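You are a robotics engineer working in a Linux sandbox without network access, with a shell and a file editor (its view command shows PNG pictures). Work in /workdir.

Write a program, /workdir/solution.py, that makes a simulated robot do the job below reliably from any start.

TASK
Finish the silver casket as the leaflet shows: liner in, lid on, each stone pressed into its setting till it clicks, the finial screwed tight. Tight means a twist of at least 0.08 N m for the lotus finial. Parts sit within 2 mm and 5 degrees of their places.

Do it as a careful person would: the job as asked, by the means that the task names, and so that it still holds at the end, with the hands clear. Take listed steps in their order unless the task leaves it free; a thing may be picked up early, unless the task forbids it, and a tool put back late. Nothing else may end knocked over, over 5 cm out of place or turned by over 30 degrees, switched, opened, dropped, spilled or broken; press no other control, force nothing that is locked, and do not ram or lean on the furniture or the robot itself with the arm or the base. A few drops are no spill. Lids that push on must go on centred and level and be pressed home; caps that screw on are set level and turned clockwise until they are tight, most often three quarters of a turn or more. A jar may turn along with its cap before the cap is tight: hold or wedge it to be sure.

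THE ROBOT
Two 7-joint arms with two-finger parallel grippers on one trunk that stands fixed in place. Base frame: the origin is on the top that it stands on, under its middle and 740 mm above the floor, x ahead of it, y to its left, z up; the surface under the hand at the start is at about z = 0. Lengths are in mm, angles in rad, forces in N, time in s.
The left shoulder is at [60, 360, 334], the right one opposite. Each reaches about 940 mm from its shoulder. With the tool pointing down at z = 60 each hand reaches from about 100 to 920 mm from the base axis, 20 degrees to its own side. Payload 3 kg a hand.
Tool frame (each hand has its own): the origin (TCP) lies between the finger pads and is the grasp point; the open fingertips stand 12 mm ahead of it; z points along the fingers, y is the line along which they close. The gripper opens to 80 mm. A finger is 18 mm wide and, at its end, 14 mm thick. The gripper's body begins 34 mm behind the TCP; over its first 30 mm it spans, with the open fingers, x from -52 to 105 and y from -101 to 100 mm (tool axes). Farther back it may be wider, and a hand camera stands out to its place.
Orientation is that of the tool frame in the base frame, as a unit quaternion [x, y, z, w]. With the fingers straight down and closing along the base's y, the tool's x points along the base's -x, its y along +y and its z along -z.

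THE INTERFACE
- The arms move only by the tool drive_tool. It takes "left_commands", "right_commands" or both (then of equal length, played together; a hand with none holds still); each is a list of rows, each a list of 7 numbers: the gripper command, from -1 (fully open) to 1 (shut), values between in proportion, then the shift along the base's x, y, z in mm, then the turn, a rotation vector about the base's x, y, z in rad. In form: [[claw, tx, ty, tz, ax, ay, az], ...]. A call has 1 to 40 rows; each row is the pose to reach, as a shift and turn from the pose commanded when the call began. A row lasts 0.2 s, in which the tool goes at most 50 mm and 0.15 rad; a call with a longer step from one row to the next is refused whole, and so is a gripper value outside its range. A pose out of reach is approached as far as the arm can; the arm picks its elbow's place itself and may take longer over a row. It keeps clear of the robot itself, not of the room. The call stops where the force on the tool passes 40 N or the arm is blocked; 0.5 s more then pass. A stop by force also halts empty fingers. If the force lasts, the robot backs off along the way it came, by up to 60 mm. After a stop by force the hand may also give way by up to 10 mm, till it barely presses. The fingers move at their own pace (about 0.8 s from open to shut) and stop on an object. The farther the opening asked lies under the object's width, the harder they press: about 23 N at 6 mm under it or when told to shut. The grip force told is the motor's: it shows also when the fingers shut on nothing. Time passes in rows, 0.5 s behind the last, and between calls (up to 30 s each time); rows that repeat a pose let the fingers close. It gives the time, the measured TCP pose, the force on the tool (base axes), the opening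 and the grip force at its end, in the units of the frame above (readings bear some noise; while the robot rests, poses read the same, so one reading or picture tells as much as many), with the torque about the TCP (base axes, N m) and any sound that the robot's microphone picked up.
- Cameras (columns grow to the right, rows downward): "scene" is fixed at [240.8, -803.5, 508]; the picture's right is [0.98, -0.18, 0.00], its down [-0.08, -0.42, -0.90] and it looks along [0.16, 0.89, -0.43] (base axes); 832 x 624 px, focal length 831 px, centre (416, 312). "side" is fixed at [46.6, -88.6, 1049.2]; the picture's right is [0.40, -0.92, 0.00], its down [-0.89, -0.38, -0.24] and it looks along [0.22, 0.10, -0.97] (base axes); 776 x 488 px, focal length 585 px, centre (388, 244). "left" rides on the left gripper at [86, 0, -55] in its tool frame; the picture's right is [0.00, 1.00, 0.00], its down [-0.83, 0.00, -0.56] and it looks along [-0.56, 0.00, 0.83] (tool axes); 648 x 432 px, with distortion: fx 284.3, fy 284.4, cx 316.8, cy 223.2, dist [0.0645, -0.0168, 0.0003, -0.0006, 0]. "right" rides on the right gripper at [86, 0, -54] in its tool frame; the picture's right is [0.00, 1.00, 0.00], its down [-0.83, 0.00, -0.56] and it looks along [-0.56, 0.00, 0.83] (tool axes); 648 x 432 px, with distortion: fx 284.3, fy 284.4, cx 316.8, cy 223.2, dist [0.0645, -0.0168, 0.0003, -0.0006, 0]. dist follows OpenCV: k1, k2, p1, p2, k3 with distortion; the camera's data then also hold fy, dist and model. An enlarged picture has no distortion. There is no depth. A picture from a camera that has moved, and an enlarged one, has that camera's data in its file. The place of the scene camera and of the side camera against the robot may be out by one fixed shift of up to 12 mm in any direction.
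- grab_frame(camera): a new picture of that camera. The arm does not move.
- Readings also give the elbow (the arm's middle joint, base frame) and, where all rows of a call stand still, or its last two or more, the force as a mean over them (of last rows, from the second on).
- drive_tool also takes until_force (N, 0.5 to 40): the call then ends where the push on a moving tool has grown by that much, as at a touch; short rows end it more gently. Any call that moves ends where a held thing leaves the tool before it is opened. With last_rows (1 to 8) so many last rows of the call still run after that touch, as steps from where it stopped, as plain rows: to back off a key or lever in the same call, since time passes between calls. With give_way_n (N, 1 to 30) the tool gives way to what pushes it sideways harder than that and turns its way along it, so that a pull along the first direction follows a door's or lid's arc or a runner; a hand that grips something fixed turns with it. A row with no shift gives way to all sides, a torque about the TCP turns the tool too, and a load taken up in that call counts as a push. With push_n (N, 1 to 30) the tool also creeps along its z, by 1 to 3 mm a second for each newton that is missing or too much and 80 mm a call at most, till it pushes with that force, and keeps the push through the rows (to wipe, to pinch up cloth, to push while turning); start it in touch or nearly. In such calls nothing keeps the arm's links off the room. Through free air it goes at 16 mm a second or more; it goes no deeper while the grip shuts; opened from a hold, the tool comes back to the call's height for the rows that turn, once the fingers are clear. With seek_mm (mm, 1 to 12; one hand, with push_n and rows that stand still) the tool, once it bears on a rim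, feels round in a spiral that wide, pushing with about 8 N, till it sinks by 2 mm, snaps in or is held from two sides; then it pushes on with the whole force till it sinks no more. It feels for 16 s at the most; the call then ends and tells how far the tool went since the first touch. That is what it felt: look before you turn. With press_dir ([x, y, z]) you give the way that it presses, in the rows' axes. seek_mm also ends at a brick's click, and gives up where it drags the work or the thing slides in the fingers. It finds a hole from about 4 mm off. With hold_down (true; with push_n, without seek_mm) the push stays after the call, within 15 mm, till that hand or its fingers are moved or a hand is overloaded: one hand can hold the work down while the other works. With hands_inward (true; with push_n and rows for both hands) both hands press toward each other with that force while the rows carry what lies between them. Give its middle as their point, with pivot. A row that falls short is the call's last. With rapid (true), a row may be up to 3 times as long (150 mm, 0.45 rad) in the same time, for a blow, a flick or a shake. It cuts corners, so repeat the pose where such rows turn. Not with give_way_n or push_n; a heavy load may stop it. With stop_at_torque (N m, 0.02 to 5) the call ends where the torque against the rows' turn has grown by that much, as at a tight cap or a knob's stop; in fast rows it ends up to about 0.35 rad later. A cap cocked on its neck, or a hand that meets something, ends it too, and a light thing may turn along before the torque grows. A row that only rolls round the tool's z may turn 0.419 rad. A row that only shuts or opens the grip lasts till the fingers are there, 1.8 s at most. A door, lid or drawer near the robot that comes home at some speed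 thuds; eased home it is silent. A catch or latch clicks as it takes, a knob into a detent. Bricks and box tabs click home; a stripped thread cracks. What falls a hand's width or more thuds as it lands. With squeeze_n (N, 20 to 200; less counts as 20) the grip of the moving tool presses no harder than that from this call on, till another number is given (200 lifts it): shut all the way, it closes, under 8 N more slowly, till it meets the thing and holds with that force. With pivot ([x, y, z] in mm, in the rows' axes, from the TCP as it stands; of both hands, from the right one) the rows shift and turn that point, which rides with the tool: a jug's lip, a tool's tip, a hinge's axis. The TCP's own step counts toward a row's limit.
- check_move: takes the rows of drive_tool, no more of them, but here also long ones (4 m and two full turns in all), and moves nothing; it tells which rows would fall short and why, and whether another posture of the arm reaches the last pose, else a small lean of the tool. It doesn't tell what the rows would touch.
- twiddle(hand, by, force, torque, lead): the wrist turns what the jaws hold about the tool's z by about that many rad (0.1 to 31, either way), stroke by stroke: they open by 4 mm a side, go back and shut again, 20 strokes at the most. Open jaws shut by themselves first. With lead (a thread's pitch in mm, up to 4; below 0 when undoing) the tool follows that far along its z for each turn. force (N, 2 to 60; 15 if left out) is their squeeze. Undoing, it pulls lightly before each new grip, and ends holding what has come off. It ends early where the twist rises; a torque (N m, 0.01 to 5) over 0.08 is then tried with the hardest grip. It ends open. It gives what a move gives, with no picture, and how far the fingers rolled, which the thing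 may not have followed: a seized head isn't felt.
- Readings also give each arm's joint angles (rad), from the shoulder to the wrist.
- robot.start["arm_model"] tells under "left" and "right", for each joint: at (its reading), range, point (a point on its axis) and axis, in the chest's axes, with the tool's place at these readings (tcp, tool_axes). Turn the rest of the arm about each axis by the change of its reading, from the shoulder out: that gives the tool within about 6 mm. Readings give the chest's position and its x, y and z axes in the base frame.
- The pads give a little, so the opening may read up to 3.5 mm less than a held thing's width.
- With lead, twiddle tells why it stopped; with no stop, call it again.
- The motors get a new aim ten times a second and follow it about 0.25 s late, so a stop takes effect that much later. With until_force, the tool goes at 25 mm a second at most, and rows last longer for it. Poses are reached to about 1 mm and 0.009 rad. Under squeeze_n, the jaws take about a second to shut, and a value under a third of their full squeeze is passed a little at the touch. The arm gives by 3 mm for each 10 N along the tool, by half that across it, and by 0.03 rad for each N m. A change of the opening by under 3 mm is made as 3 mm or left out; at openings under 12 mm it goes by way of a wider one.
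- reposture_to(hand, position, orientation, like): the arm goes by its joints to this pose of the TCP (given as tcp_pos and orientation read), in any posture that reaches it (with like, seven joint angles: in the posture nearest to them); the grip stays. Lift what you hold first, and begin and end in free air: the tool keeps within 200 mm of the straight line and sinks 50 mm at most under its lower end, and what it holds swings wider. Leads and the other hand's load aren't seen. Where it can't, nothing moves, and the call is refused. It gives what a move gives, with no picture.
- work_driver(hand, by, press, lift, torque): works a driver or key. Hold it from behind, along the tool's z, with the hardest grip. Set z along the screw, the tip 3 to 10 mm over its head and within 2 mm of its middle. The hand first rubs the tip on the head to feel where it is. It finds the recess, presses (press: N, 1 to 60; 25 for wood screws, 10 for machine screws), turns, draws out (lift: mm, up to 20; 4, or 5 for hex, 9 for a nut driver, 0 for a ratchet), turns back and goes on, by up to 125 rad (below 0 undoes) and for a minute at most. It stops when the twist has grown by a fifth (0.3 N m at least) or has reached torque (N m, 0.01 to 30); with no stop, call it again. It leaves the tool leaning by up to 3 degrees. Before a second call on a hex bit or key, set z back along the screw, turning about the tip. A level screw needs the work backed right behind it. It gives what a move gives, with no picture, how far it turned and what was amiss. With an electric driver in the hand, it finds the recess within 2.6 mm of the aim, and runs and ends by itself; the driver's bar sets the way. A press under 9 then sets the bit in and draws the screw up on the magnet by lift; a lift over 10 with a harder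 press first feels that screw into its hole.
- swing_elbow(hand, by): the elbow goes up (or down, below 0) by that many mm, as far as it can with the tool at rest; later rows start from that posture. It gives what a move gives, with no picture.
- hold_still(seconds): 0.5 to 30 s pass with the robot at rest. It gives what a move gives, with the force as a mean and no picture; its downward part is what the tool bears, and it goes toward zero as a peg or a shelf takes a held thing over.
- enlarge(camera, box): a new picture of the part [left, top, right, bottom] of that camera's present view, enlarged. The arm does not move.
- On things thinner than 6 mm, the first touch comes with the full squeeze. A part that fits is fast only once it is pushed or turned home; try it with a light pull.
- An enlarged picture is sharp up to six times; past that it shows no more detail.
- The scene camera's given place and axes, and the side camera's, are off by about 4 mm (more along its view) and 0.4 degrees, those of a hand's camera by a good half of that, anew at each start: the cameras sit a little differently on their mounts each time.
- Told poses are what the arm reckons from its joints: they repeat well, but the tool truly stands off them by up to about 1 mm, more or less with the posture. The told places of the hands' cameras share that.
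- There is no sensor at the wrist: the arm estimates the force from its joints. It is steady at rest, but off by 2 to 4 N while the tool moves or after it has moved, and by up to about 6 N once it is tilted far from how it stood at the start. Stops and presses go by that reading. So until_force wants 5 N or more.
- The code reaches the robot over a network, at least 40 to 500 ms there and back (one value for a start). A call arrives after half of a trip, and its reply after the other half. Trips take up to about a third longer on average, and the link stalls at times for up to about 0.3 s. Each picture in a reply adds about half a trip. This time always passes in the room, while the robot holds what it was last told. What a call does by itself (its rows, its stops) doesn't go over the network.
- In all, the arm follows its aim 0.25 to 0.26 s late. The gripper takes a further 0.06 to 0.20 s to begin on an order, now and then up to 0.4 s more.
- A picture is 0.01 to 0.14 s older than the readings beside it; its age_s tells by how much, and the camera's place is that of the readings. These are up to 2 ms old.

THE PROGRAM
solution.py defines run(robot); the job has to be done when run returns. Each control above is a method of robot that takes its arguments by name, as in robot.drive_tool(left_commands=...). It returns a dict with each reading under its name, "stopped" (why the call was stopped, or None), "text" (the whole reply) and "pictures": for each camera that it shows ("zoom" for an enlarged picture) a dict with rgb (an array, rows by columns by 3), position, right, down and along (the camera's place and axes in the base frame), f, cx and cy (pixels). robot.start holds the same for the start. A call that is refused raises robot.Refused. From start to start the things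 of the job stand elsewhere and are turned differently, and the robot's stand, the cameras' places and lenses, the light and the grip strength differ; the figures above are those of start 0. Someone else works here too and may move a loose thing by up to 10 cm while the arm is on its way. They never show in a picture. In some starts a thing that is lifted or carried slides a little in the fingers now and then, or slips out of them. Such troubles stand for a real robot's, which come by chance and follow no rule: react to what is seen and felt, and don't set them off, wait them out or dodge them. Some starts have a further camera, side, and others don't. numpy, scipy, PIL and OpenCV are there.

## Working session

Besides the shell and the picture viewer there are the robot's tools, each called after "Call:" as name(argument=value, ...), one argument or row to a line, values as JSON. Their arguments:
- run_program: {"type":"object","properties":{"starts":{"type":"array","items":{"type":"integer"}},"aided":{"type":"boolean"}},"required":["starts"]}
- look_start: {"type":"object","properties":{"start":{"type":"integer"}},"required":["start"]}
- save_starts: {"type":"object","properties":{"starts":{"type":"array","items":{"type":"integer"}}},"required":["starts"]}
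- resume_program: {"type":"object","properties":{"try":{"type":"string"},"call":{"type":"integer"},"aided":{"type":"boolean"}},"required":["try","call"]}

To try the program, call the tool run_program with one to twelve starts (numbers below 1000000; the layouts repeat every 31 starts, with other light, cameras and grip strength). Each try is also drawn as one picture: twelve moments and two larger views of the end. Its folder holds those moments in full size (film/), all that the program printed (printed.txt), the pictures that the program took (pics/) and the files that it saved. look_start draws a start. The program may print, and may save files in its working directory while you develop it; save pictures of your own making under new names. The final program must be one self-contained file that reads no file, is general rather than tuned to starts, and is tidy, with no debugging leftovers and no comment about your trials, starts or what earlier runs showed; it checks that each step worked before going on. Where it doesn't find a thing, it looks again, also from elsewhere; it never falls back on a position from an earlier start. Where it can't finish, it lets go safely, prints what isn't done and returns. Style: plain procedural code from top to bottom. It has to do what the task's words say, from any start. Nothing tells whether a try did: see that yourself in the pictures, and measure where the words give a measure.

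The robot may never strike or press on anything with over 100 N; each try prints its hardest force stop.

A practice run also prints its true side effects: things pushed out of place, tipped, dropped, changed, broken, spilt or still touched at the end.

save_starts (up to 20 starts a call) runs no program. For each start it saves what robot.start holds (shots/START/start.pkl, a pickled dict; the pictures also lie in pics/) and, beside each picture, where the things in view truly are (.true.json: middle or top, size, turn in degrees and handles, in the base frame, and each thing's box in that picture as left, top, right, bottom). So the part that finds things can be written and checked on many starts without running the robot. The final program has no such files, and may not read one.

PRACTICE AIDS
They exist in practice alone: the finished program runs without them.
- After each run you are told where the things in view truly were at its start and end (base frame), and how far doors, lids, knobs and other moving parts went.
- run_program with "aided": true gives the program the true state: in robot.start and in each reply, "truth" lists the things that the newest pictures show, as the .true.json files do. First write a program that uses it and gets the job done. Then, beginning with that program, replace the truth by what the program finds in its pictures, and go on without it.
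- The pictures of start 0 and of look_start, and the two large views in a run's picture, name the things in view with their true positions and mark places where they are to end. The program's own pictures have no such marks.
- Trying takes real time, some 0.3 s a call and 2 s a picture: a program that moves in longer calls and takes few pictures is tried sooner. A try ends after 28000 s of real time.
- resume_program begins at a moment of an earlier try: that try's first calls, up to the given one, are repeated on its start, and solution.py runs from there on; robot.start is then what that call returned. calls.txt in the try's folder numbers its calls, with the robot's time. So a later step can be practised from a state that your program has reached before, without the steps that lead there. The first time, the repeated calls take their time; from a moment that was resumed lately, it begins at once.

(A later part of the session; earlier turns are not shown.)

```bash
cd /workdir; ls dev; cat dev/build.sh; cat dev/x14.py; tail -30 solution.py
```

```text
_a.py
_b.py
_c.py
_e.py
_x.py
a1.py
base.py
build.sh
c1.py
c2.py
c214.py
c3.py
c4.py
c5.py
c6.py
e1.py
e2.py
e3.py
e4.py
e5.py
e6.py
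e7.py
e8.py
e9.py
ed.py
final_060.py
k004.npy
lid004.npy
mont.py
off.py
p1.py
p2.py
resume.sh
sol.py
src
src_bak11
src_bak12
src_bak13
src_bak14
st.py
sum.sh
sv.py
t.py
t1.py
t2.py
t_all.py
t_all2.py
t_box.py
t_cal.py
t_false.py
t_fin.py
t_fin2.py
t_fin3.py
t_held.py
t_ov.py
t_plan.py
t_res.py
t_seq.py
t_shape.py
t_st.py
t_survey.py
t_wall.py
t_why.py
tr.sh
vis.py
x1.py
x10.py
x11.py
x12.py
x13.py
x14.py
x2.py
x3.py
x4.py
x5.py
x6.py
x7.py
x8.py
x9.py
#!/bin/bash
# build.sh [final]  -> /workdir/solution.py (and dev/sol.py for offline use)
cd /workdir/dev
cat src/*.py > sol.py
if [ "$1" = final ]; then grep -v '#D$' sol.py > ../solution.py; else cp sol.py ../solution.py; fi
[ -n "$2" ] && cat "$2" >> ../solution.py
python3 -c "import ast;ast.parse(open('/workdir/solution.py').read())"


def run(robot):
    import pickle, types
    first = pickle.load(open("/workdir/shots/28/start.pkl", "rb"))
    begin(types.SimpleNamespace(start=first))
    state["robot"] = robot
    call("hold_still", seconds=0.5)
    for hand in HANDS:
        state["lens"][hand] = call("grab_frame", camera=hand)["pictures"][hand]
        state["told mount"][hand] = inverse(tool(hand)) @ told_camera(state["lens"][hand])
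    state["mount"] = dict(state["told mount"])
    for hand in HANDS:
        calibrate(hand)
    casket = dict(kind="casket", score=1, set=True, pose=shift(263, 460, 0) @ turn(z=-90))
    lid = dict(kind="lid", score=1, set=True, pose=casket["pose"] @ shift(z=46))
    state["parts"] = [casket, dict(kind="liner", score=1, set=True, pose=casket["pose"] @ shift(z=16)), lid] + [
        dict(kind=k, score=1, set=True, pose=lid["pose"] @ shift(*a, 10)) for k in STONES[:2] for a in SETTINGS[k]]
    state["steps"] = STEPS[6:7]
    state["surveys"] = 1
    survey()
    print([(middle(p).round(), round(float(p["score"]), 2)) for p in parts_of("garnet")])
    far = max(parts_of("garnet"), key=lambda p: middle(p)[0])
    far["score"] = 5
    try:
        assemble()
    except Stuck as reason:
        print("Not done:", reason)
        q = np.array(reply[hand + "_joint angles"]); old = state.setdefault("oldq", {}).get(hand, q)  #D
        if abs(q[2] - old[2]) > .45 or hand not in state["oldq"]: trace("  swivel", hand, control, reading(hand, "tcp_pos"), q); state["oldq"][hand] = q  #D


def run(robot):
    import pickle, types
    first = pickle.load(open("/workdir/shots/28/start.pkl", "rb"))
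    begin(types.SimpleNamespace(start=first))
    state["robot"] = robot
    call("hold_still", seconds=0.5)
    for hand in HANDS:
        state["lens"][hand] = call("grab_frame", camera=hand)["pictures"][hand]
        state["told mount"][hand] = inverse(tool(hand)) @ told_camera(state["lens"][hand])
    state["mount"] = dict(state["told mount"])
    for hand in HANDS:
        calibrate(hand)
    casket = dict(kind="casket", score=1, set=True, pose=shift(263, 460, 0) @ turn(z=-90))
    lid = dict(kind="lid", score=1, set=True, pose=casket["pose"] @ shift(z=46))
    state["parts"] = [casket, dict(kind="liner", score=1, set=True, pose=casket["pose"] @ shift(z=16)), lid] + [
        dict(kind=k, score=1, set=True, pose=lid["pose"] @ shift(*a, 10)) for k in STONES[:2] for a in SETTINGS[k]]
    state["steps"] = STEPS[6:7]
    state["surveys"] = 1
    survey()
    print([(middle(p).round(), round(float(p["score"]), 2)) for p in parts_of("garnet")])
    far = max(parts_of("garnet"), key=lambda p: middle(p)[0])
    far["score"] = 5
    try:
        assemble()
    except Stuck as reason:
        print("Not done:", reason)
```

```bash
cd /workdir; cat dev/src/*.py | grep -v '#D$' > /tmp/final_new.py; diff dev/final_060.py /tmp/final_new.py
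```

```text
1307c1307
<     hidden = np.zeros_like(view["free"])
---
>     behind = np.zeros_like(view["free"])
1310,1311c1310,1311
<         cv2.fillConvexPoly(hidden, cv2.convexHull(outline.astype(np.int32)), 1)
<     return dict(view, free=view["free"] * (1 - cv2.dilate(hidden, np.ones((9, 9)))))
---
>         cv2.fillConvexPoly(behind, cv2.convexHull(outline.astype(np.int32)), 1)
>     return dict(view, free=view["free"] * (1 - cv2.dilate(behind, np.ones((9, 9)))))
1598a1599,1604
> def hidden(part, camera):
>     """Whether something on the bench stands between a part and a camera."""
>     ray = np.linspace(middle(part), camera[:3, 3], 30)[2:]
>     return (ray[:, 2] <= state["heights"][2][cells(ray)]).any()
> 
> 
1601d1606
<     ray = np.linspace(middle(part), view["camera"][:3, 3], 30)[2:]
1603,1604c1608,1609
<     if in_sight(view, surround) == 1 and (ray[:, 2] > state["heights"][2][cells(ray)]).all():
<         return np.degrees(np.arccos(unit(ray[-1] - ray[0])[2]))
---
>     if in_sight(view, surround) == 1 and not hidden(part, view["camera"]):
>         return np.degrees(np.arccos(unit(view["camera"][:3, 3] - middle(part))[2]))
1643a1649,1650
>     map_obstacles(without=part)
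>     costs = [T[2, 3] / 40 + 20 * hidden(part, T @ state["mount"]["left"]) for T in targets]
1645c1652
<     hand = travel_to_any(targets, costs=[T[2, 3] / 40 for T in targets])
---
>     hand = travel_to_any(targets, costs)
1653,1655c1660,1662
<     """Brings a hand over a part and measures it there. Gives the plan for taking it up, or None
<     if the part is not there or out of the hands' reach."""
<     hand, looks = None, 0
---
>     """Brings a hand over a part and measures it there, or from elsewhere if it is hidden from there.
>     Gives the plan for taking it up, or None if the part is not there or out of the hands' reach."""
>     hand, looks, inspected = None, 0, False
1661c1668
<             there = inspect(part)
---
>             there = inspected = inspect(part)
1669c1676,1677
<             if hand == before and looks > 2:
---
>             blocked = hidden(part, tool(hand) @ state["mount"][hand])
>             if hand == before and looks > 2 or blocked and inspected:
1672a1681,1682
>             if blocked and not there:
>                 there = inspected = inspect(part)
```

Call:
resume_program(
  try="065_start214",
  call=842,
  aided=true,
)

```text
start 214: the program ran to its end; ended at 1513 s after 172 calls; force stops 0; side effects: none; picture: runs/066_start214/film.png
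truly, at the start (base frame, mm): velvet liner middle [425.0, 551.0, 14.0], turned -83.0 degrees; casket lid middle [101.0, 658.0, 16.0], turned 80.0 degrees; oval turquoise middle [345.0, 195.0, 10.0], turned 154.0 degrees; oval turquoise middle [252.0, 335.0, 14.0], turned 168.0 degrees; square amethyst middle [64.0, 217.0, 5.0], turned -44.0 degrees; square amethyst middle [383.0, 427.0, 5.0], turned 18.0 degrees; round garnet middle [454.0, 464.0, 5.0], turned -174.0 degrees; round garnet middle [417.0, 454.0, 5.0], turned -27.0 degrees; round garnet middle [167.0, 518.0, 5.0], turned 29.0 degrees; round garnet middle [260.0, 136.0, 5.0], turned -163.0 degrees; lotus finial middle [392.0, 156.0, 11.0], turned 21.0 degrees; leaflet middle [564.0, -110.0, 133.0], turned -90.0 degrees; leaflet middle [600.0, 369.0, 133.0], turned -88.0 degrees; teal-stone link middle [353.0, 58.0, 25.0], turned -90.0 degrees; teal-stone link middle [293.0, 58.0, 25.0], turned -90.0 degrees; silver casket middle [263.0, 460.0, 32.0], turned -90.0 degrees
truly, at the end (base frame, mm): velvet liner middle [263.0, 459.0, 30.0], turned 90.0 degrees; casket lid middle [264.0, 459.0, 62.0], turned -90.0 degrees; oval turquoise middle [264.0, 490.0, 62.0], turned -92.0 degrees; oval turquoise middle [264.0, 428.0, 62.0], turned 87.0 degrees; square amethyst middle [292.0, 459.0, 61.0], turned 0.0 degrees; square amethyst middle [236.0, 459.0, 61.0], turned 0.0 degrees; round garnet middle [729.0, 678.0, 5.0], turned -45.0 degrees; round garnet middle [293.0, 413.0, 61.0], turned -153.0 degrees; round garnet middle [167.0, 518.0, 5.0], turned 29.0 degrees; round garnet middle [260.0, 135.0, 5.0], turned -154.0 degrees; lotus finial middle [392.0, 156.0, 11.0], turned 21.0 degrees; silver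 casket middle [263.0, 459.0, 32.0], turned -90.0 degrees; sorting board middle [283.0, 275.0, 4.0], turned -90.0 degrees; leaflet middle [600.0, 369.0, 133.0], turned -88.0 degrees; teal-stone link middle [293.0, 58.0, 25.0], turned -90.0 degrees; link rest middle [290.0, 58.0, 7.0], turned -90.0 degrees
[(array([262., 136.,   5.]), 0.62), (array([418., 452.,   5.]), 0.59), (array([168., 516.,   5.]), 0.55)]
```

```bash
cd /workdir; sed -n 780,812p runs/065_start214/calls.txt | cut -c1-260
```

```text
780 1187.7 s drive_tool
781 1189.4 s drive_tool
782 1190.8 s drive_tool
783 1192.2 s drive_tool
784 1193.5 s drive_tool
785 1194.8 s drive_tool
786 1196.2 s drive_tool
787 1197.5 s drive_tool
788 1199.5 s drive_tool
789 1200.8 s drive_tool
790 1201.2 s check_move
791 1202.5 s drive_tool
792 1204.2 s reposture_to
793 1206.2 s reposture_to
794 1207.9 s reposture_to
795 1209.4 s reposture_to
796 1210.0 s check_move
797 1215.6 s drive_tool
798 1215.8 s check_move
799 1216.3 s check_move
800 1217.8 s drive_tool
801 1220.7 s reposture_to
802 1222.6 s reposture_to
803 1222.9 s check_move
804 1223.8 s drive_tool
805 1227.5 s reposture_to
806 1230.3 s reposture_to
807 1230.5 s check_move
808 1231.8 s drive_tool
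809 1232.1 s grab_frame
810 1234.7 s reposture_to
811 1234.9 s check_move
812 1236.3 s drive_tool
```

View /workdir/runs/066_start214/film.png

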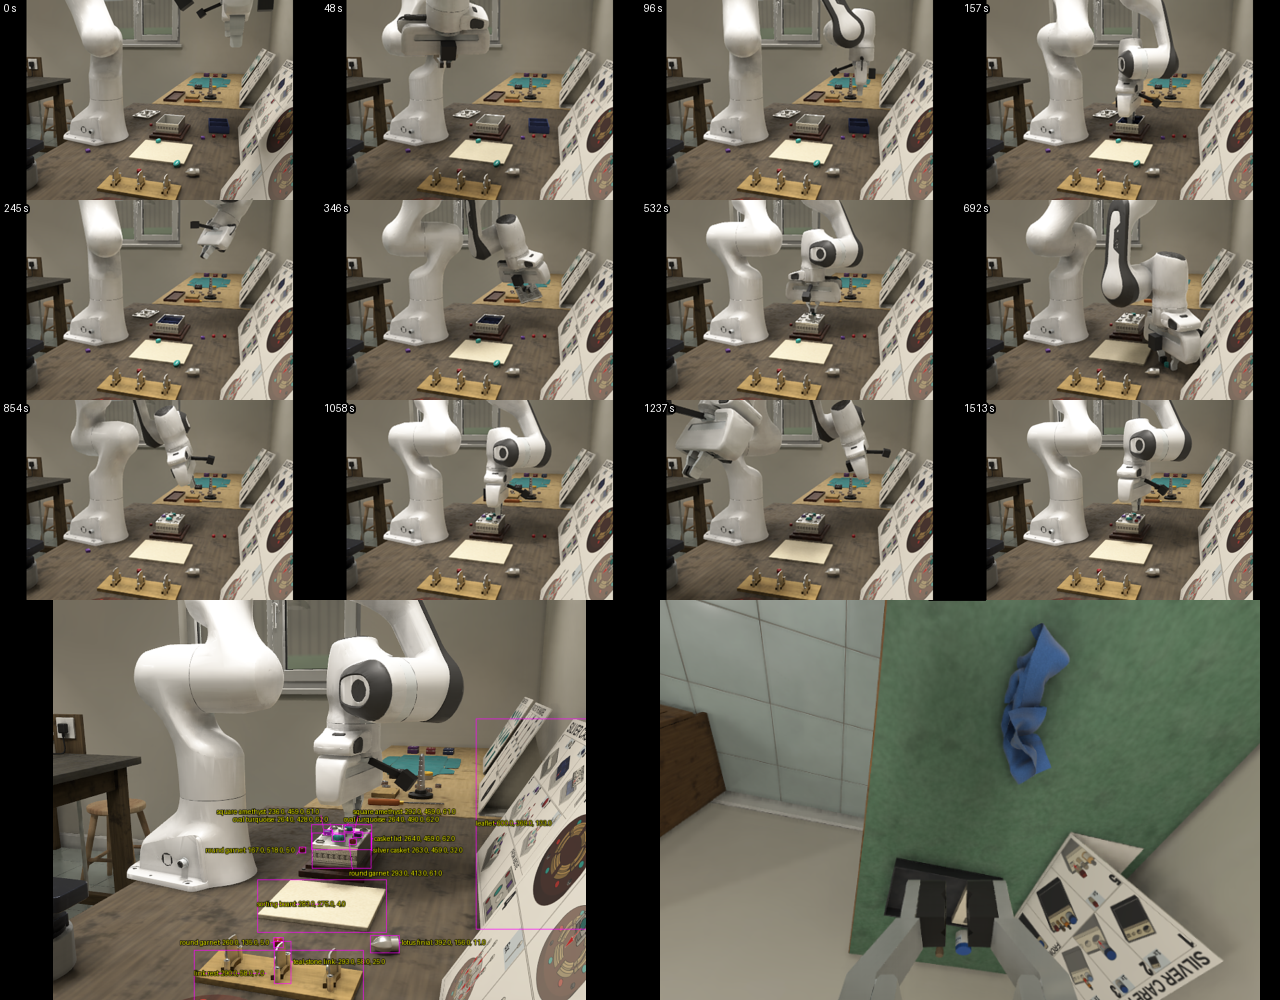

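```bash
cd /workdir; wc -l dev/src/*; cat dev/src/*motion*.py 2>/dev/null | head -5; grep -n "^def " dev/src/*.py
```

```text
    95 dev/src/00_head.py
    72 dev/src/05_parts.py
    85 dev/src/10_kin.py
   104 dev/src/20_room.py
   276 dev/src/30_move.py
    65 dev/src/40_see.py
   147 dev/src/45_fit.py
   255 dev/src/50_survey.py
   234 dev/src/55_measure.py
   273 dev/src/60_plan.py
   163 dev/src/70_handle.py
   224 dev/src/80_assemble.py
    73 dev/src/90_main.py
    21 dev/src/99_trace.py
  2087 total
dev/src/00_head.py:35:def pose(position=(0, 0, 0), axes=np.eye(3)):
dev/src/00_head.py:41:def shift(x=0.0, y=0.0, z=0.0):
dev/src/00_head.py:45:def turn(x=0.0, y=0.0, z=0.0):
dev/src/00_head.py:49:def inverse(T):
dev/src/00_head.py:53:def apply(T, points):
dev/src/00_head.py:57:def unit(v):
dev/src/00_head.py:61:def downward(yaw, tilt=0.0):
dev/src/00_head.py:66:def heading(T):
dev/src/00_head.py:70:def lean(T):
dev/src/00_head.py:74:def difference(A, B):
dev/src/00_head.py:79:def apart(A, B):
dev/src/00_head.py:84:def above(T, height):
dev/src/00_head.py:88:def at_height(T, z):
dev/src/00_head.py:92:def lattice(xs, ys, zs):
dev/src/05_parts.py:4:def rectangle(a, b, z, centre=(0, 0), spacing=3.0):
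dev/src/05_parts.py:9:def line(p, q, spacing=3.0):
dev/src/05_parts.py:16:def oval(a, b, z, centre=(0, 0), count=16):
dev/src/05_parts.py:22:def block(a, b, z, centre=(0, 0)):
dev/src/05_parts.py:26:def slab(a, b, z):
dev/src/05_parts.py:30:def layered(outline, profile):
dev/src/05_parts.py:35:def cabochon(outline, a, b, crown):
dev/src/10_kin.py:3:def forward(hand, q):
dev/src/10_kin.py:21:def strain(hand, q):
dev/src/10_kin.py:29:def solve_joints(hand, targets, q, rounds, relax=0.0):
dev/src/10_kin.py:47:def shoulder_gap(hand, q):
dev/src/10_kin.py:53:def trespass(hand, q):
dev/src/10_kin.py:65:def postures(hand, targets):
dev/src/20_room.py:15:def finger_points(opening, shutting=False):
dev/src/20_room.py:23:def cells(points):
dev/src/20_room.py:30:def disc(radius):
dev/src/20_room.py:35:def distance_within(mask):
dev/src/20_room.py:40:def footprint(points):
dev/src/20_room.py:48:def robot_heights():
dev/src/20_room.py:61:def map_obstacles(without=None):
dev/src/20_room.py:74:def clearance(tools, points, margin):
dev/src/20_room.py:83:def crowding(tools, points, prices):
dev/src/20_room.py:88:def body_crowding(tools):
dev/src/20_room.py:92:def finger_crowding(tools, opening, shutting=False):
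dev/src/20_room.py:96:def arm_clearance(hand, q, margin=48):
dev/src/30_move.py:3:def call(control, **arguments):
dev/src/30_move.py:19:def reading(hand, name):
dev/src/30_move.py:23:def holds(hand, part):
dev/src/30_move.py:28:def tool(hand):
dev/src/30_move.py:32:def rows_for(hand, changes):
dev/src/30_move.py:38:def nudge(hand, step, spin=(0, 0, 0), stride=45.0, rest=0, **options):
dev/src/30_move.py:46:def can_reach(hand, targets):
dev/src/30_move.py:53:def move(hand, target, **options):
dev/src/30_move.py:61:def settle(hand, target, within=0.3, **options):
dev/src/30_move.py:71:def set_opening(hand, opening):
dev/src/30_move.py:76:def lower(hand, depth, stride=3.0, force=9):
dev/src/30_move.py:81:def rise(hand, z):
dev/src/30_move.py:87:def tool_path(hand, start, end, count):
dev/src/30_move.py:93:def hand_points(hand):
dev/src/30_move.py:101:def swing_is_clear(hand, start, end):
dev/src/30_move.py:107:def glide(hand, target, q):
dev/src/30_move.py:119:def swing(hand, target, q):
dev/src/30_move.py:131:def swing_by_stages(hand, target, q):
dev/src/30_move.py:137:def raised(hand, target, q, z):
dev/src/30_move.py:148:def gates(hand, T, q):
dev/src/30_move.py:167:def line_to(hand, target):
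dev/src/30_move.py:173:def line_clearance(hand, target):
dev/src/30_move.py:178:def steer(hand, target):
dev/src/30_move.py:183:def come_out(hand):
dev/src/30_move.py:190:def swing_over(hand, target, q):
dev/src/30_move.py:203:def waypoint(hand, x, y, z):
dev/src/30_move.py:217:def hand_back_off(hand):
dev/src/30_move.py:227:def park(hand):
dev/src/30_move.py:235:def way_is_clear(hand, target):
dev/src/30_move.py:242:def travel(hand, target, q, height=0):
dev/src/30_move.py:263:def travel_to_any(targets, costs=None, hands=HANDS):
dev/src/40_see.py:3:def told_camera(picture):
dev/src/40_see.py:7:def make_view(hand, picture):
dev/src/40_see.py:17:def project(view, points):
dev/src/40_see.py:31:def sample(image, pixels):
dev/src/40_see.py:36:def unobstructed(view):
dev/src/40_see.py:50:def wide_view(hand):
dev/src/40_see.py:54:def close_view(hand, points, margin):
dev/src/45_fit.py:6:def varied(T, change):
dev/src/45_fit.py:11:def placed(T, edges):
dev/src/45_fit.py:15:def magnification(view, point):
dev/src/45_fit.py:20:def edge_pixels(view, edges):
dev/src/45_fit.py:27:def nearest_edges(view, edges, reach):
dev/src/45_fit.py:45:def crispness(view, edges):
dev/src/45_fit.py:57:def fit_edges(model, spread, reaches):
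dev/src/45_fit.py:79:def edge_scores(views, shape, start, changes, blur):
dev/src/45_fit.py:95:def search_edges(views, shape, start, spread):
dev/src/45_fit.py:105:def slide_edges(views, shape, start, step):
dev/src/45_fit.py:113:def finger_edges(opening):
dev/src/45_fit.py:120:def calibrate(hand):
dev/src/45_fit.py:131:def finger_mount(views, told):
dev/src/50_survey.py:3:def squares(z):
dev/src/50_survey.py:8:def colours_at(view, points):
dev/src/50_survey.py:14:def from_above(view, z):
dev/src/50_survey.py:21:def consensus(maps, shown, share=0.5):
dev/src/50_survey.py:29:def edge_field(views, points):
dev/src/50_survey.py:41:def outline_scores(field, edges, yaws):
dev/src/50_survey.py:57:def peaks(scores, count, spacing, least):
dev/src/50_survey.py:67:def covered(part, margin):
dev/src/50_survey.py:72:def blurred(image, sigma):
dev/src/50_survey.py:76:def standing_out(image, size):
dev/src/50_survey.py:81:def leaflet_heights(bright):
dev/src/50_survey.py:92:def other_work(yellow, casket):
dev/src/50_survey.py:102:def doubts(kind):
dev/src/50_survey.py:110:def resting_planes():
dev/src/50_survey.py:122:def find_fallen(views, kind, casket):
dev/src/50_survey.py:142:def find_boxes(views, kinds, allowed, blue, casket=None):
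dev/src/50_survey.py:159:def excess(image, limit):
dev/src/50_survey.py:165:def find_finial(views, allowed, floor):
dev/src/50_survey.py:186:def find_small(views, allowed, floor):
dev/src/50_survey.py:199:def read_bench(views, done):
dev/src/50_survey.py:231:def survey():
dev/src/50_survey.py:252:def parts_of(kind):
dev/src/55_measure.py:8:def corners(part, T=None):
dev/src/55_measure.py:12:def middle(part):
dev/src/55_measure.py:16:def floors_near(point):
dev/src/55_measure.py:29:def stone_outline(view, kind, centre):
dev/src/55_measure.py:50:def outline_gaps(outline, points):
dev/src/55_measure.py:55:def fit_outlines(kind, outlines, start, spread, floors):
dev/src/55_measure.py:69:def stone_edges(kind, view, T):
dev/src/55_measure.py:83:def fit_stone(kind, views, T, spread):
dev/src/55_measure.py:99:def locate_stone(part, views):
dev/src/55_measure.py:131:def finial_edges(view, T):
dev/src/55_measure.py:145:def visible_edges(kind, view, T):
dev/src/55_measure.py:153:def fit_shape(kind, views, start, spread):
dev/src/55_measure.py:169:def best_shape(kind, views, tries, enough):
dev/src/55_measure.py:181:def locate_finial(part, views):
dev/src/55_measure.py:194:def locate_box(part, views):
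dev/src/55_measure.py:208:def locate(part, views):
dev/src/55_measure.py:220:def view_of(hand, part):
dev/src/55_measure.py:226:def past_load(view):
dev/src/60_plan.py:11:def width_along(part, axis):
dev/src/60_plan.py:18:def closing_yaws(part, step):
dev/src/60_plan.py:31:def pad_place(kind, slopes, side):
dev/src/60_plan.py:45:def resting_lean(kind, leaning):
dev/src/60_plan.py:52:def rested(part, T, floor):
dev/src/60_plan.py:59:def grips(part, yaw_step, tilts=TILTS, gaps=(2.7, 1.3, 3.8), side=0):
dev/src/60_plan.py:97:def askew(part):
dev/src/60_plan.py:102:def askew_grips(part):
dev/src/60_plan.py:111:def hover_height(part):
dev/src/60_plan.py:115:def off_centre(part, options):
dev/src/60_plan.py:127:def symmetries(kind):
dev/src/60_plan.py:131:def reachable(hand, tools, costs, height):
dev/src/60_plan.py:145:def placings(hand, part, hold, job):
dev/src/60_plan.py:159:def seat(job):
dev/src/60_plan.py:163:def easiest_placing(part, job):
dev/src/60_plan.py:176:def ranked(part, job, options, settled, loyalty):
dev/src/60_plan.py:214:def best_plan(part, job, settled=None, loyalty=0):
dev/src/60_plan.py:230:def free_spots(hand, part, job):
dev/src/60_plan.py:243:def ways_down(job, tilt):
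dev/src/70_handle.py:3:def foreseen(hand, T):
dev/src/70_handle.py:9:def in_sight(view, points):
dev/src/70_handle.py:14:def hidden(part, camera):
dev/src/70_handle.py:20:def slant(view, part):
dev/src/70_handle.py:28:def side_steps(hand, part):
dev/src/70_handle.py:49:def look_from_above(hand, part):
dev/src/70_handle.py:60:def inspect(part):
dev/src/70_handle.py:74:def approach(part, job):
dev/src/70_handle.py:108:def squared(part, T):
dev/src/70_handle.py:115:def take_up(hand, part, target, opening):
dev/src/70_handle.py:141:def let_go(by):
dev/src/70_handle.py:149:def put_down(job, tilt):
dev/src/80_assemble.py:3:def held_pose(hand, part, hold):
dev/src/80_assemble.py:28:def aim(hand, part, hold, job):
dev/src/80_assemble.py:42:def bring(hand, part, hold, job):
dev/src/80_assemble.py:53:def set_box(hand, part, target, job):
dev/src/80_assemble.py:81:def clicked():
dev/src/80_assemble.py:85:def press(hand, target):
dev/src/80_assemble.py:103:def feel_in(hand, target):
dev/src/80_assemble.py:116:def set_stone(hand, part, target, job):
dev/src/80_assemble.py:131:def twist(hand, by):
dev/src/80_assemble.py:138:def find_stud(hand, target):
dev/src/80_assemble.py:153:def screw_on(hand, part, target, job):
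dev/src/80_assemble.py:176:def next_part(kind):
dev/src/80_assemble.py:187:def attempt(part, job):
dev/src/80_assemble.py:209:def install(job):
dev/src/90_main.py:9:def begin(robot):
dev/src/90_main.py:29:def prepare():
dev/src/90_main.py:45:def assemble():
dev/src/90_main.py:53:def withdraw():
dev/src/90_main.py:66:def run(robot):
dev/src/99_trace.py:2:def trace(*words):  #D
dev/src/99_trace.py:6:def show(T): return np.r_[T[:3, 3], heading(T), lean(T)]  #D
dev/src/99_trace.py:7:def check(part):  #D
dev/src/99_trace.py:12:def keep():  #D
dev/src/99_trace.py:14:def dump(tag, kind, views, start, spread):  #D
dev/src/99_trace.py:18:def watch(control, reply):  #D
```

```bash
cd /workdir; cat dev/src/30_move.py | grep -v '#D$'; sed -n 1,80p dev/src/80_assemble.py; sed -n 176,224p dev/src/80_assemble.py
```

```text
# ---------------------------------------------------------------- moving

def call(control, **arguments):
    """Calls a control of the robot, keeps its readings and what was heard, and watches the held part."""
    reply = getattr(state["robot"], control)(**arguments)
    if "left_tcp_pos" in reply:
        state["now"] = reply
    state["heard"] += str(reply.get("heard") or "")
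    if state["held"] and ("left the tool" in str(reply.get("stopped")) or reading(state["held"][0], "width") < 1):
        state["held"] = None
        raise Slipped()
    return reply


def reading(hand, name):
    return np.array(state["now"][f"{hand}_{name}"], float)


def holds(hand, part):
    """Whether the fingers stand as far apart as a proper grip on the part has them."""
    return reading(hand, "width") > {"liner": 1.5, "lid": 11, "finial": 13}.get(part["kind"], 6)


def tool(hand):
    return pose(reading(hand, "tcp_pos"), Rotation.from_quat(reading(hand, "orientation")).as_matrix())


def rows_for(hand, changes):
    """Commands that take the tool through these shifts and turns, the grip staying as it is."""
    claw = 1 - state["opening"][hand] / 40
    return {f"{hand}_commands": [[float(v) for v in (claw, *step, *spin)] for step, spin in changes]}


def nudge(hand, step, spin=(0, 0, 0), stride=45.0, rest=0, **options):
    """Shifts and turns the tool from where it was last sent. True if nothing stopped it."""
    step, spin = np.array(step, float), np.array(spin, float)
    count = min(int(np.ceil(max(np.linalg.norm(step) / stride, np.linalg.norm(spin) / 0.14, 1))), 40 - rest)
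    shares = [k / count for k in range(1, count + 1)] + [1.0] * rest
    return not call("drive_tool", **rows_for(hand, [(s * step, s * spin) for s in shares]), **options)["stopped"]


def can_reach(hand, targets):
    """Whether the robot can take the tool through these poses from where it is."""
    text = call("check_move", **rows_for(hand, [difference(tool(hand), T) for T in targets]))["text"]
    return "fall short" not in text


def move(hand, target, **options):
    """Moves the tool in a straight line. True if it got there."""
    free = nudge(hand, *difference(tool(hand), target), **options)
    gap, angle = apart(tool(hand), target)
    return free and gap < 4 and angle < 2


def settle(hand, target, within=0.3, **options):
    """Corrects the tool's pose until it reads as the target."""
    for share in (1, 0.8, 0.6, 0.6, 0.6):
        step, spin = difference(tool(hand), target)
        free = nudge(hand, share * step, share * spin, stride=1.5 if options else 4.0, rest=2, **options)
        gap, angle = apart(tool(hand), target)
        if not free or gap < within and angle < 0.5:
            break


def set_opening(hand, opening):
    state["opening"][hand] = float(np.clip(opening, 0, 80))
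    nudge(hand, (0, 0, 0))


def lower(hand, depth, stride=3.0, force=9):
    """Lowers the tool gently by depth or until it touches. True if it touched."""
    return not nudge(hand, (0, 0, -depth), stride=stride, until_force=force)


def rise(hand, z):
    """Takes the tool straight up to the height z, as far as the arm can."""
    if tool(hand)[2, 3] < z - 3:
        nudge(hand, (0, 0, z - tool(hand)[2, 3]))


def tool_path(hand, start, end, count):
    """The postures and the tool's poses on the way from one posture to another."""
    q = np.linspace(start, end, count)
    return q, [pose(p, axes) for p, axes in zip(*forward(hand, q)[:2])]


def hand_points(hand):
    """Points round the hand and what it holds, in the tool's frame."""
    points = [HAND_BODY, finger_points(state["opening"][hand])]
    if state["held"] and state["held"][0] == hand:
        points.append(corners(*state["held"][1:]))
    return np.vstack(points)


def swing_is_clear(hand, start, end):
    """Whether the hand and the arm stay well clear while the joints go from start to end."""
    q, tools = tool_path(hand, start, end, 30)
    return clearance(tools, hand_points(hand), 16).min() > 25 and arm_clearance(hand, q).min() > -5


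def glide(hand, target, q):
    """Leads the tool along the way that it takes when the joints go to q. True if it got there."""
    joints = reading(hand, "joint angles")
    tools = tool_path(hand, joints, q, int(np.clip(np.abs(q - joints).max() / 0.05, 4, 39)))[1][1:-1] + [target]
    try:
        if can_reach(hand, tools):
            call("drive_tool", **rows_for(hand, [difference(tool(hand), T) for T in tools]))
    except state["robot"].Refused:
        return False
    return apart(tool(hand), target)[0] < 5


def swing(hand, target, q):
    """Takes the arm by its joints to the target, in the posture q. True if it got there."""
    try:
        call("reposture_to", hand=hand, position=target[:3, 3].tolist(), like=q.tolist(),
             orientation=Rotation.from_matrix(target[:3, :3]).as_quat().tolist())
    except state["robot"].Refused:
        return False
    return apart(tool(hand), target)[0] < 5


def swing_by_stages(hand, target, q):
    """The same swing in short stages, which the arm takes where it refuses the whole."""
    stages, tools = tool_path(hand, reading(hand, "joint angles"), q, 7)
    return all(swing(hand, T, stage) for T, stage in zip(tools[1:-1] + [target], stages[1:]))


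def raised(hand, target, q, z):
    """The target and its posture carried straight up to the height z; None if out of reach."""
    top = at_height(target, max(z, target[2, 3]))
    for height in np.linspace(target[2, 3], top[2, 3], 5)[1:]:
        rows, reached = solve_joints(hand, at_height(target, height)[None], q[None], 9, relax=0.03)
        q = rows[0]
        if not reached[0]:
            return None
    return top, q


def gates(hand, T, q):
    """Roomy poses at travelling height that a free, straight line joins to the pose T with the
    posture q, each with the posture there; the nearest first."""
    top = at_height(T, max(TRANSITS[0], T[2, 3]))
    exits = np.vstack([(0, 0, 0), lattice((60, 120, 200), (0, 40, -40, 80, -80), (0, 25))])    # how far, which way, tilt
    ends = np.array([shift(*top[:3, 3]) @ turn(z=way) @ shift(far, 0, tilt) @ turn(y=-tilt) @ turn(z=-way)
                     @ pose(axes=T[:3, :3]) for far, way, tilt in exits])
    q, points, good = np.tile(q, (len(ends), 1)), hand_points(hand), True
    free = [clearance([T], point[None], 2)[0] > 0 for point in points]      # the map overstates the arms' bases
    for share in np.linspace(0, 1, 11)[1:]:
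        tools = T + share * (ends - T)
        q, reached = solve_joints(hand, tools, q, 7, relax=0.04)
        good = good & reached & (clearance(tools, points[free], 2) > 0) & (arm_clearance(hand, q) > 0)
    tightness = (exits @ (1, 0, 12) + 300 * (clearance(ends, points, 40) < 10) + 400 * (q[:, 5] < -0.35)
                 + 300 * (arm_clearance(hand, q, 80) < 0) + 300 * (shoulder_gap(hand, q) < 270))
    good &= clearance(ends, points, 2) > 0
    return [(ends[i], q[i]) for i in np.argsort(tightness) if good[i]]


def line_to(hand, target):
    """The tool's poses on the straight line to the target."""
    step, spin = difference(tool(hand), target)
    return [varied(tool(hand), share * np.r_[step, np.degrees(spin)]) for share in np.linspace(0, 1, 16)]


def line_clearance(hand, target):
    """How far the hand stays over the obstacles on the straight line to the target."""
    return clearance(line_to(hand, target), hand_points(hand), 8).min()


def steer(hand, target):
    """Moves the tool in a straight line, slowly where it passes close by things. True if it got there."""
    return apart(tool(hand), target)[0] < 3 or move(hand, target, stride=30 if line_clearance(hand, target) > 4 else 4)


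def come_out(hand):
    """Takes the tool from among the things up to travelling height."""
    for end, _ in gates(hand, tool(hand), reading(hand, "joint angles"))[:5]:
        if apart(tool(hand), end)[0] < 3 or can_reach(hand, line_to(hand, end)) and steer(hand, end):
            break


def swing_over(hand, target, q):
    """Takes the tool through free air, no higher than it has to, to a place right over the target."""
    come_out(hand)
    state["gate"], way = tool(hand), (target, q)
    for z in TRANSITS:
        way = raised(hand, target, q, z) or way
        rise(hand, z)
        if swing_is_clear(hand, reading(hand, "joint angles"), way[1]):
            return swing(hand, *way) or swing_by_stages(hand, *way) or glide(hand, *way)
    return False


def waypoint(hand, x, y, z):
    """Swings the hand to a free place on its own side, if need be from high over the bench."""
    target = shift(x, SIDE[hand] * y, z) @ downward(SIDE[hand] * np.degrees(np.arctan2(y - 360, x - 60)))
    q = postures(hand, [target])[0][0]
    if swing_over(hand, target, q):
        return True
    hand_back_off(hand)
    if tool(hand)[2, 3] < 400:          # it is caught under its shoulder, where it was freer lower down
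        steer(hand, state["gate"])
        return False
    level = pose(tool(hand)[:3, 3], downward(0)[:3, :3])
    return swing(hand, level, postures(hand, [level])[0][0]) and swing_over(hand, target, q)


def hand_back_off(hand):
    """Draws the hand up and toward the free middle of its reach, by a level way if it cannot rise."""
    rise(hand, 430)
    middle = pose((430, SIDE[hand] * 250, 430), tool(hand)[:3, :3])
    if not move(hand, middle):
        level = at_height(middle, tool(hand)[2, 3] - 10)
        if clearance(line_to(hand, level)[3:], hand_points(hand), 2).min() > 4 and move(hand, level):
            move(hand, middle)


def park(hand):
    if not state["parked"][hand]:
        state["parked"][hand] = (waypoint(hand, *PARKING)
                                 or any(waypoint(hand, 400, 150, z) for z in (170, 400)) and waypoint(hand, *PARKING))
    if not state["parked"][hand]:
        raise Stuck(f"the {hand} arm cannot be moved out of the way")


def way_is_clear(hand, target):
    """Whether the hand can take a short, straight step to the target without it or its arm coming near a thing."""
    joints = reading(hand, "joint angles")[None]
    before, after = arm_clearance(hand, np.vstack([joints, solve_joints(hand, target[None], joints, 8)[0]]))
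    return after >= min(before, 0) and line_clearance(hand, target) > 4 and can_reach(hand, [target])


def travel(hand, target, q, height=0):
    """Parks the other arm and brings this one to that height over the target, where its posture
    is to be q. True if it got there and can go on down."""
    park(HANDS[hand == "left"])
    state["parked"][hand] = False
    end = shift(z=height) @ target
    near = apart(tool(hand), end)[0] < 30 and (np.abs(reading(hand, "joint angles") - q) < [0.5] * 6 + [1.7]).all()
    if near and line_clearance(hand, end) > 4 and can_reach(hand, [end, target]) and move(hand, end):
        return True
    way_in = next(iter(gates(hand, end, q)), None)
    if way_in and (swing_over(hand, *way_in)
                   or waypoint(hand, 400, 150, 170 if state["held"] else 400) and swing_over(hand, *way_in)):
        if can_reach(hand, [way_in[0], end, target]):
            straight = np.linalg.norm(way_in[0][:2, 3] - end[:2, 3]) < 1
            if (straight or steer(hand, way_in[0])) and steer(hand, end):
                return True
    state["refused"][hand].append(q)
    return False


def travel_to_any(targets, costs=None, hands=HANDS):
    """Brings a hand to the easiest of the tool poses. Gives the hand, or None."""
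    costs = body_crowding(targets) + (0 if costs is None else np.array(costs))
    options = []
    for hand in hands:
        q, effort = postures(hand, targets)
        total = costs + effort + 0.7 * state["parked"][hand]
        options += [(total[i], hand, i, q[i]) for i in np.flatnonzero(np.isfinite(total))]
    for _, hand, i, q in sorted(options, key=lambda option: option[0])[:6]:
        if travel(hand, targets[i], q):
            return hand
    return None


# ---------------------------------------------------------------- putting the parts in their places

def held_pose(hand, part, hold):
    """Where the held part now sits in the hand; None if it has slid or turned too far to be set like that."""
    kind = part["kind"]
    view = view_of(hand, dict(part, pose=tool(hand) @ hold))
    expected = view["tool"] @ hold
    if kind in STONES:
        dump("held", kind, [view], expected, None)  #D
        outline = stone_outline(view, kind, middle(dict(part, pose=expected)))
        if outline is None:
            return None
        rim = -outline["reach"][COMPASS[:, 1].argmin()]             # the picture shows its base uppermost
        slid = (rim - project(view, corners(part, expected))[:, 1].min()) / magnification(view, expected[:3, 3])
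        fitted = fit_stone(kind, [view], expected, [0.8, 0.8, 0.4, 0.3, 0.3, 6])[0] if kind == "turquoise" else expected
        trace("in hand", kind, "turned", apart(fitted, expected)[1], "slid", slid)  #D
        return hold if abs(slid) < 1.6 and apart(fitted, expected)[1] < 3.5 else None
    if kind == "finial":
        T, quality = fit_shape(kind, [view], expected, [1.5, 1.5, 0.1, 0.1, 0.1, 0.1])
        trace("in hand finial", difference(expected, T)[0], quality)  #D
        return hold if quality > 0.25 and apart(T, expected)[0] < 2.2 else None
    T, quality = best_shape(kind, [view], [(expected, [1, 1, 1, 1, 1, 1.5]), (expected, [3, 3, 3, 5, 5, 5])], 0.6)
    good = quality > 0.45 and lean(T) < 7
    trace("in hand", kind, "moved (tool axes)", (inverse(view["tool"]) @ T)[:3, 3] - hold[:3, 3], np.degrees(difference(expected, T)[1]), quality, good)  #D
    return inverse(view["tool"]) @ T if good else None


def aim(hand, part, hold, job):
    """The tool pose that seats the held part."""
    now = tool(hand) @ hold
    goal = shift(*seat(job)[:3, 3]) @ turn(z=heading(seat(job)))
    if part["kind"] in ("garnet", "finial"):
        goal = shift(*goal[:3, 3]) @ turn(z=heading(now))
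    else:
        goal = min((goal @ turn(z=by) for by in symmetries(part["kind"])), key=lambda T: apart(T, now)[1])
    if part["kind"] in CORNERS:
        upright = downward(heading(goal) - heading(now) + heading(tool(hand)) + 180, job["tilt"])
        return shift(*goal[:3, 3] - (upright @ hold)[:3, 3]) @ upright
    return goal @ inverse(hold)


def bring(hand, part, hold, job):
    """Carries the held part over its place and measures both. Gives how it is held there; None if
    it has to be put down again."""
    for _ in range(4):
        ways = placings(hand, part, hold, job)
        if ways and travel(hand, *ways[0][1:]):
            found = look_from_above(hand, job["host"]) or job["host"]["kind"] == "casket"     # that is bolted down
            return held_pose(hand, part, hold) if found else None
    return None


def set_box(hand, part, target, job):
    """Lowers the liner or the lid into the casket and presses it home. True if it then sits in
    its place; if it sticks on the way, the hand keeps it."""
    hover = tool(hand)
    entry = height = 42 if part["kind"] == "liner" else 12
    move(hand, above(target, entry + 4), stride=12)
    settle(hand, above(target, entry))
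    for stride in (1.5, 1, 1):          # the rim may guide it in with a touch or two
        touched = height > 4 and lower(hand, height - 3, stride=stride)
        before, height = height, tool(hand)[2, 3] - target[2, 3]
        trace("box going down", touched, difference(target, tool(hand))[0], reading(hand, "ft_force"))  #D
        if not touched or height > before - 1:
            break
    if height < 5:
        lower(hand, 14, stride=0.6, force=18)
    trace("box down", part["kind"], difference(target, tool(hand))[0], reading(hand, "ft_force"))  #D
    if tool(hand)[2, 3] > target[2, 3] + 3:
        move(hand, hover, stride=6)
        return False
    let_go(by=12)
    part["pose"] = seat(job)
    if part["kind"] == "lid":
        move(hand, hover, stride=25)
        if not look_from_above(hand, part):
            return False
    return np.abs(part["pose"][:3, 3] - seat(job)[:3, 3]).max() < 2.5 and lean(part["pose"]) < 1.5


def next_part(kind):
    """The likeliest loose part of that kind; looks over the bench again if none is known."""
    for again in range(3):
        if again:
            survey()
        loose = [part for part in parts_of(kind) if not part.get("set") and part["score"] > 0]
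        if loose:
            return max(loose, key=lambda part: part["score"])
    raise Stuck(f"no loose {kind} is to be seen")


def attempt(part, job):
    """Takes a part up and sets it in its place (True), or on a free spot for a better grip."""
    plan = approach(part, job)
    if plan is None:
        return False
    hand = plan["hand"]
    if not take_up(hand, part, plan["tool"], plan["opening"]):
        state["refused"][hand].append(plan["q"])
        survey()
        return False
    hold = bring(*state["held"], job) if plan["final"] else None
    if hold is not None:
        state["held"] = (hand, part, hold)
        setter = set_stone if part["kind"] in STONES else screw_on if part["kind"] == "finial" else set_box
        if setter(hand, part, aim(hand, part, hold, job), job):
            return True
    if state["held"]:
        job["detours"] += 1
        put_down(job, plan["after"])
    return False


def install(job):
    """Goes on fetching a part of the job's kind until one sits in its place."""
    for _ in range(16):
        part = next_part(job["kind"])
        part["score"] = 2
        job["ease"], job["setter"], job["tilt"] = easiest_placing(part, job)
        try:
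            if attempt(part, job):
                part["set"] = True
                return
        except Slipped:
            trace("slipped")  #D
            survey()
    raise Stuck(f"the {job['kind']} would not go in its place")
```

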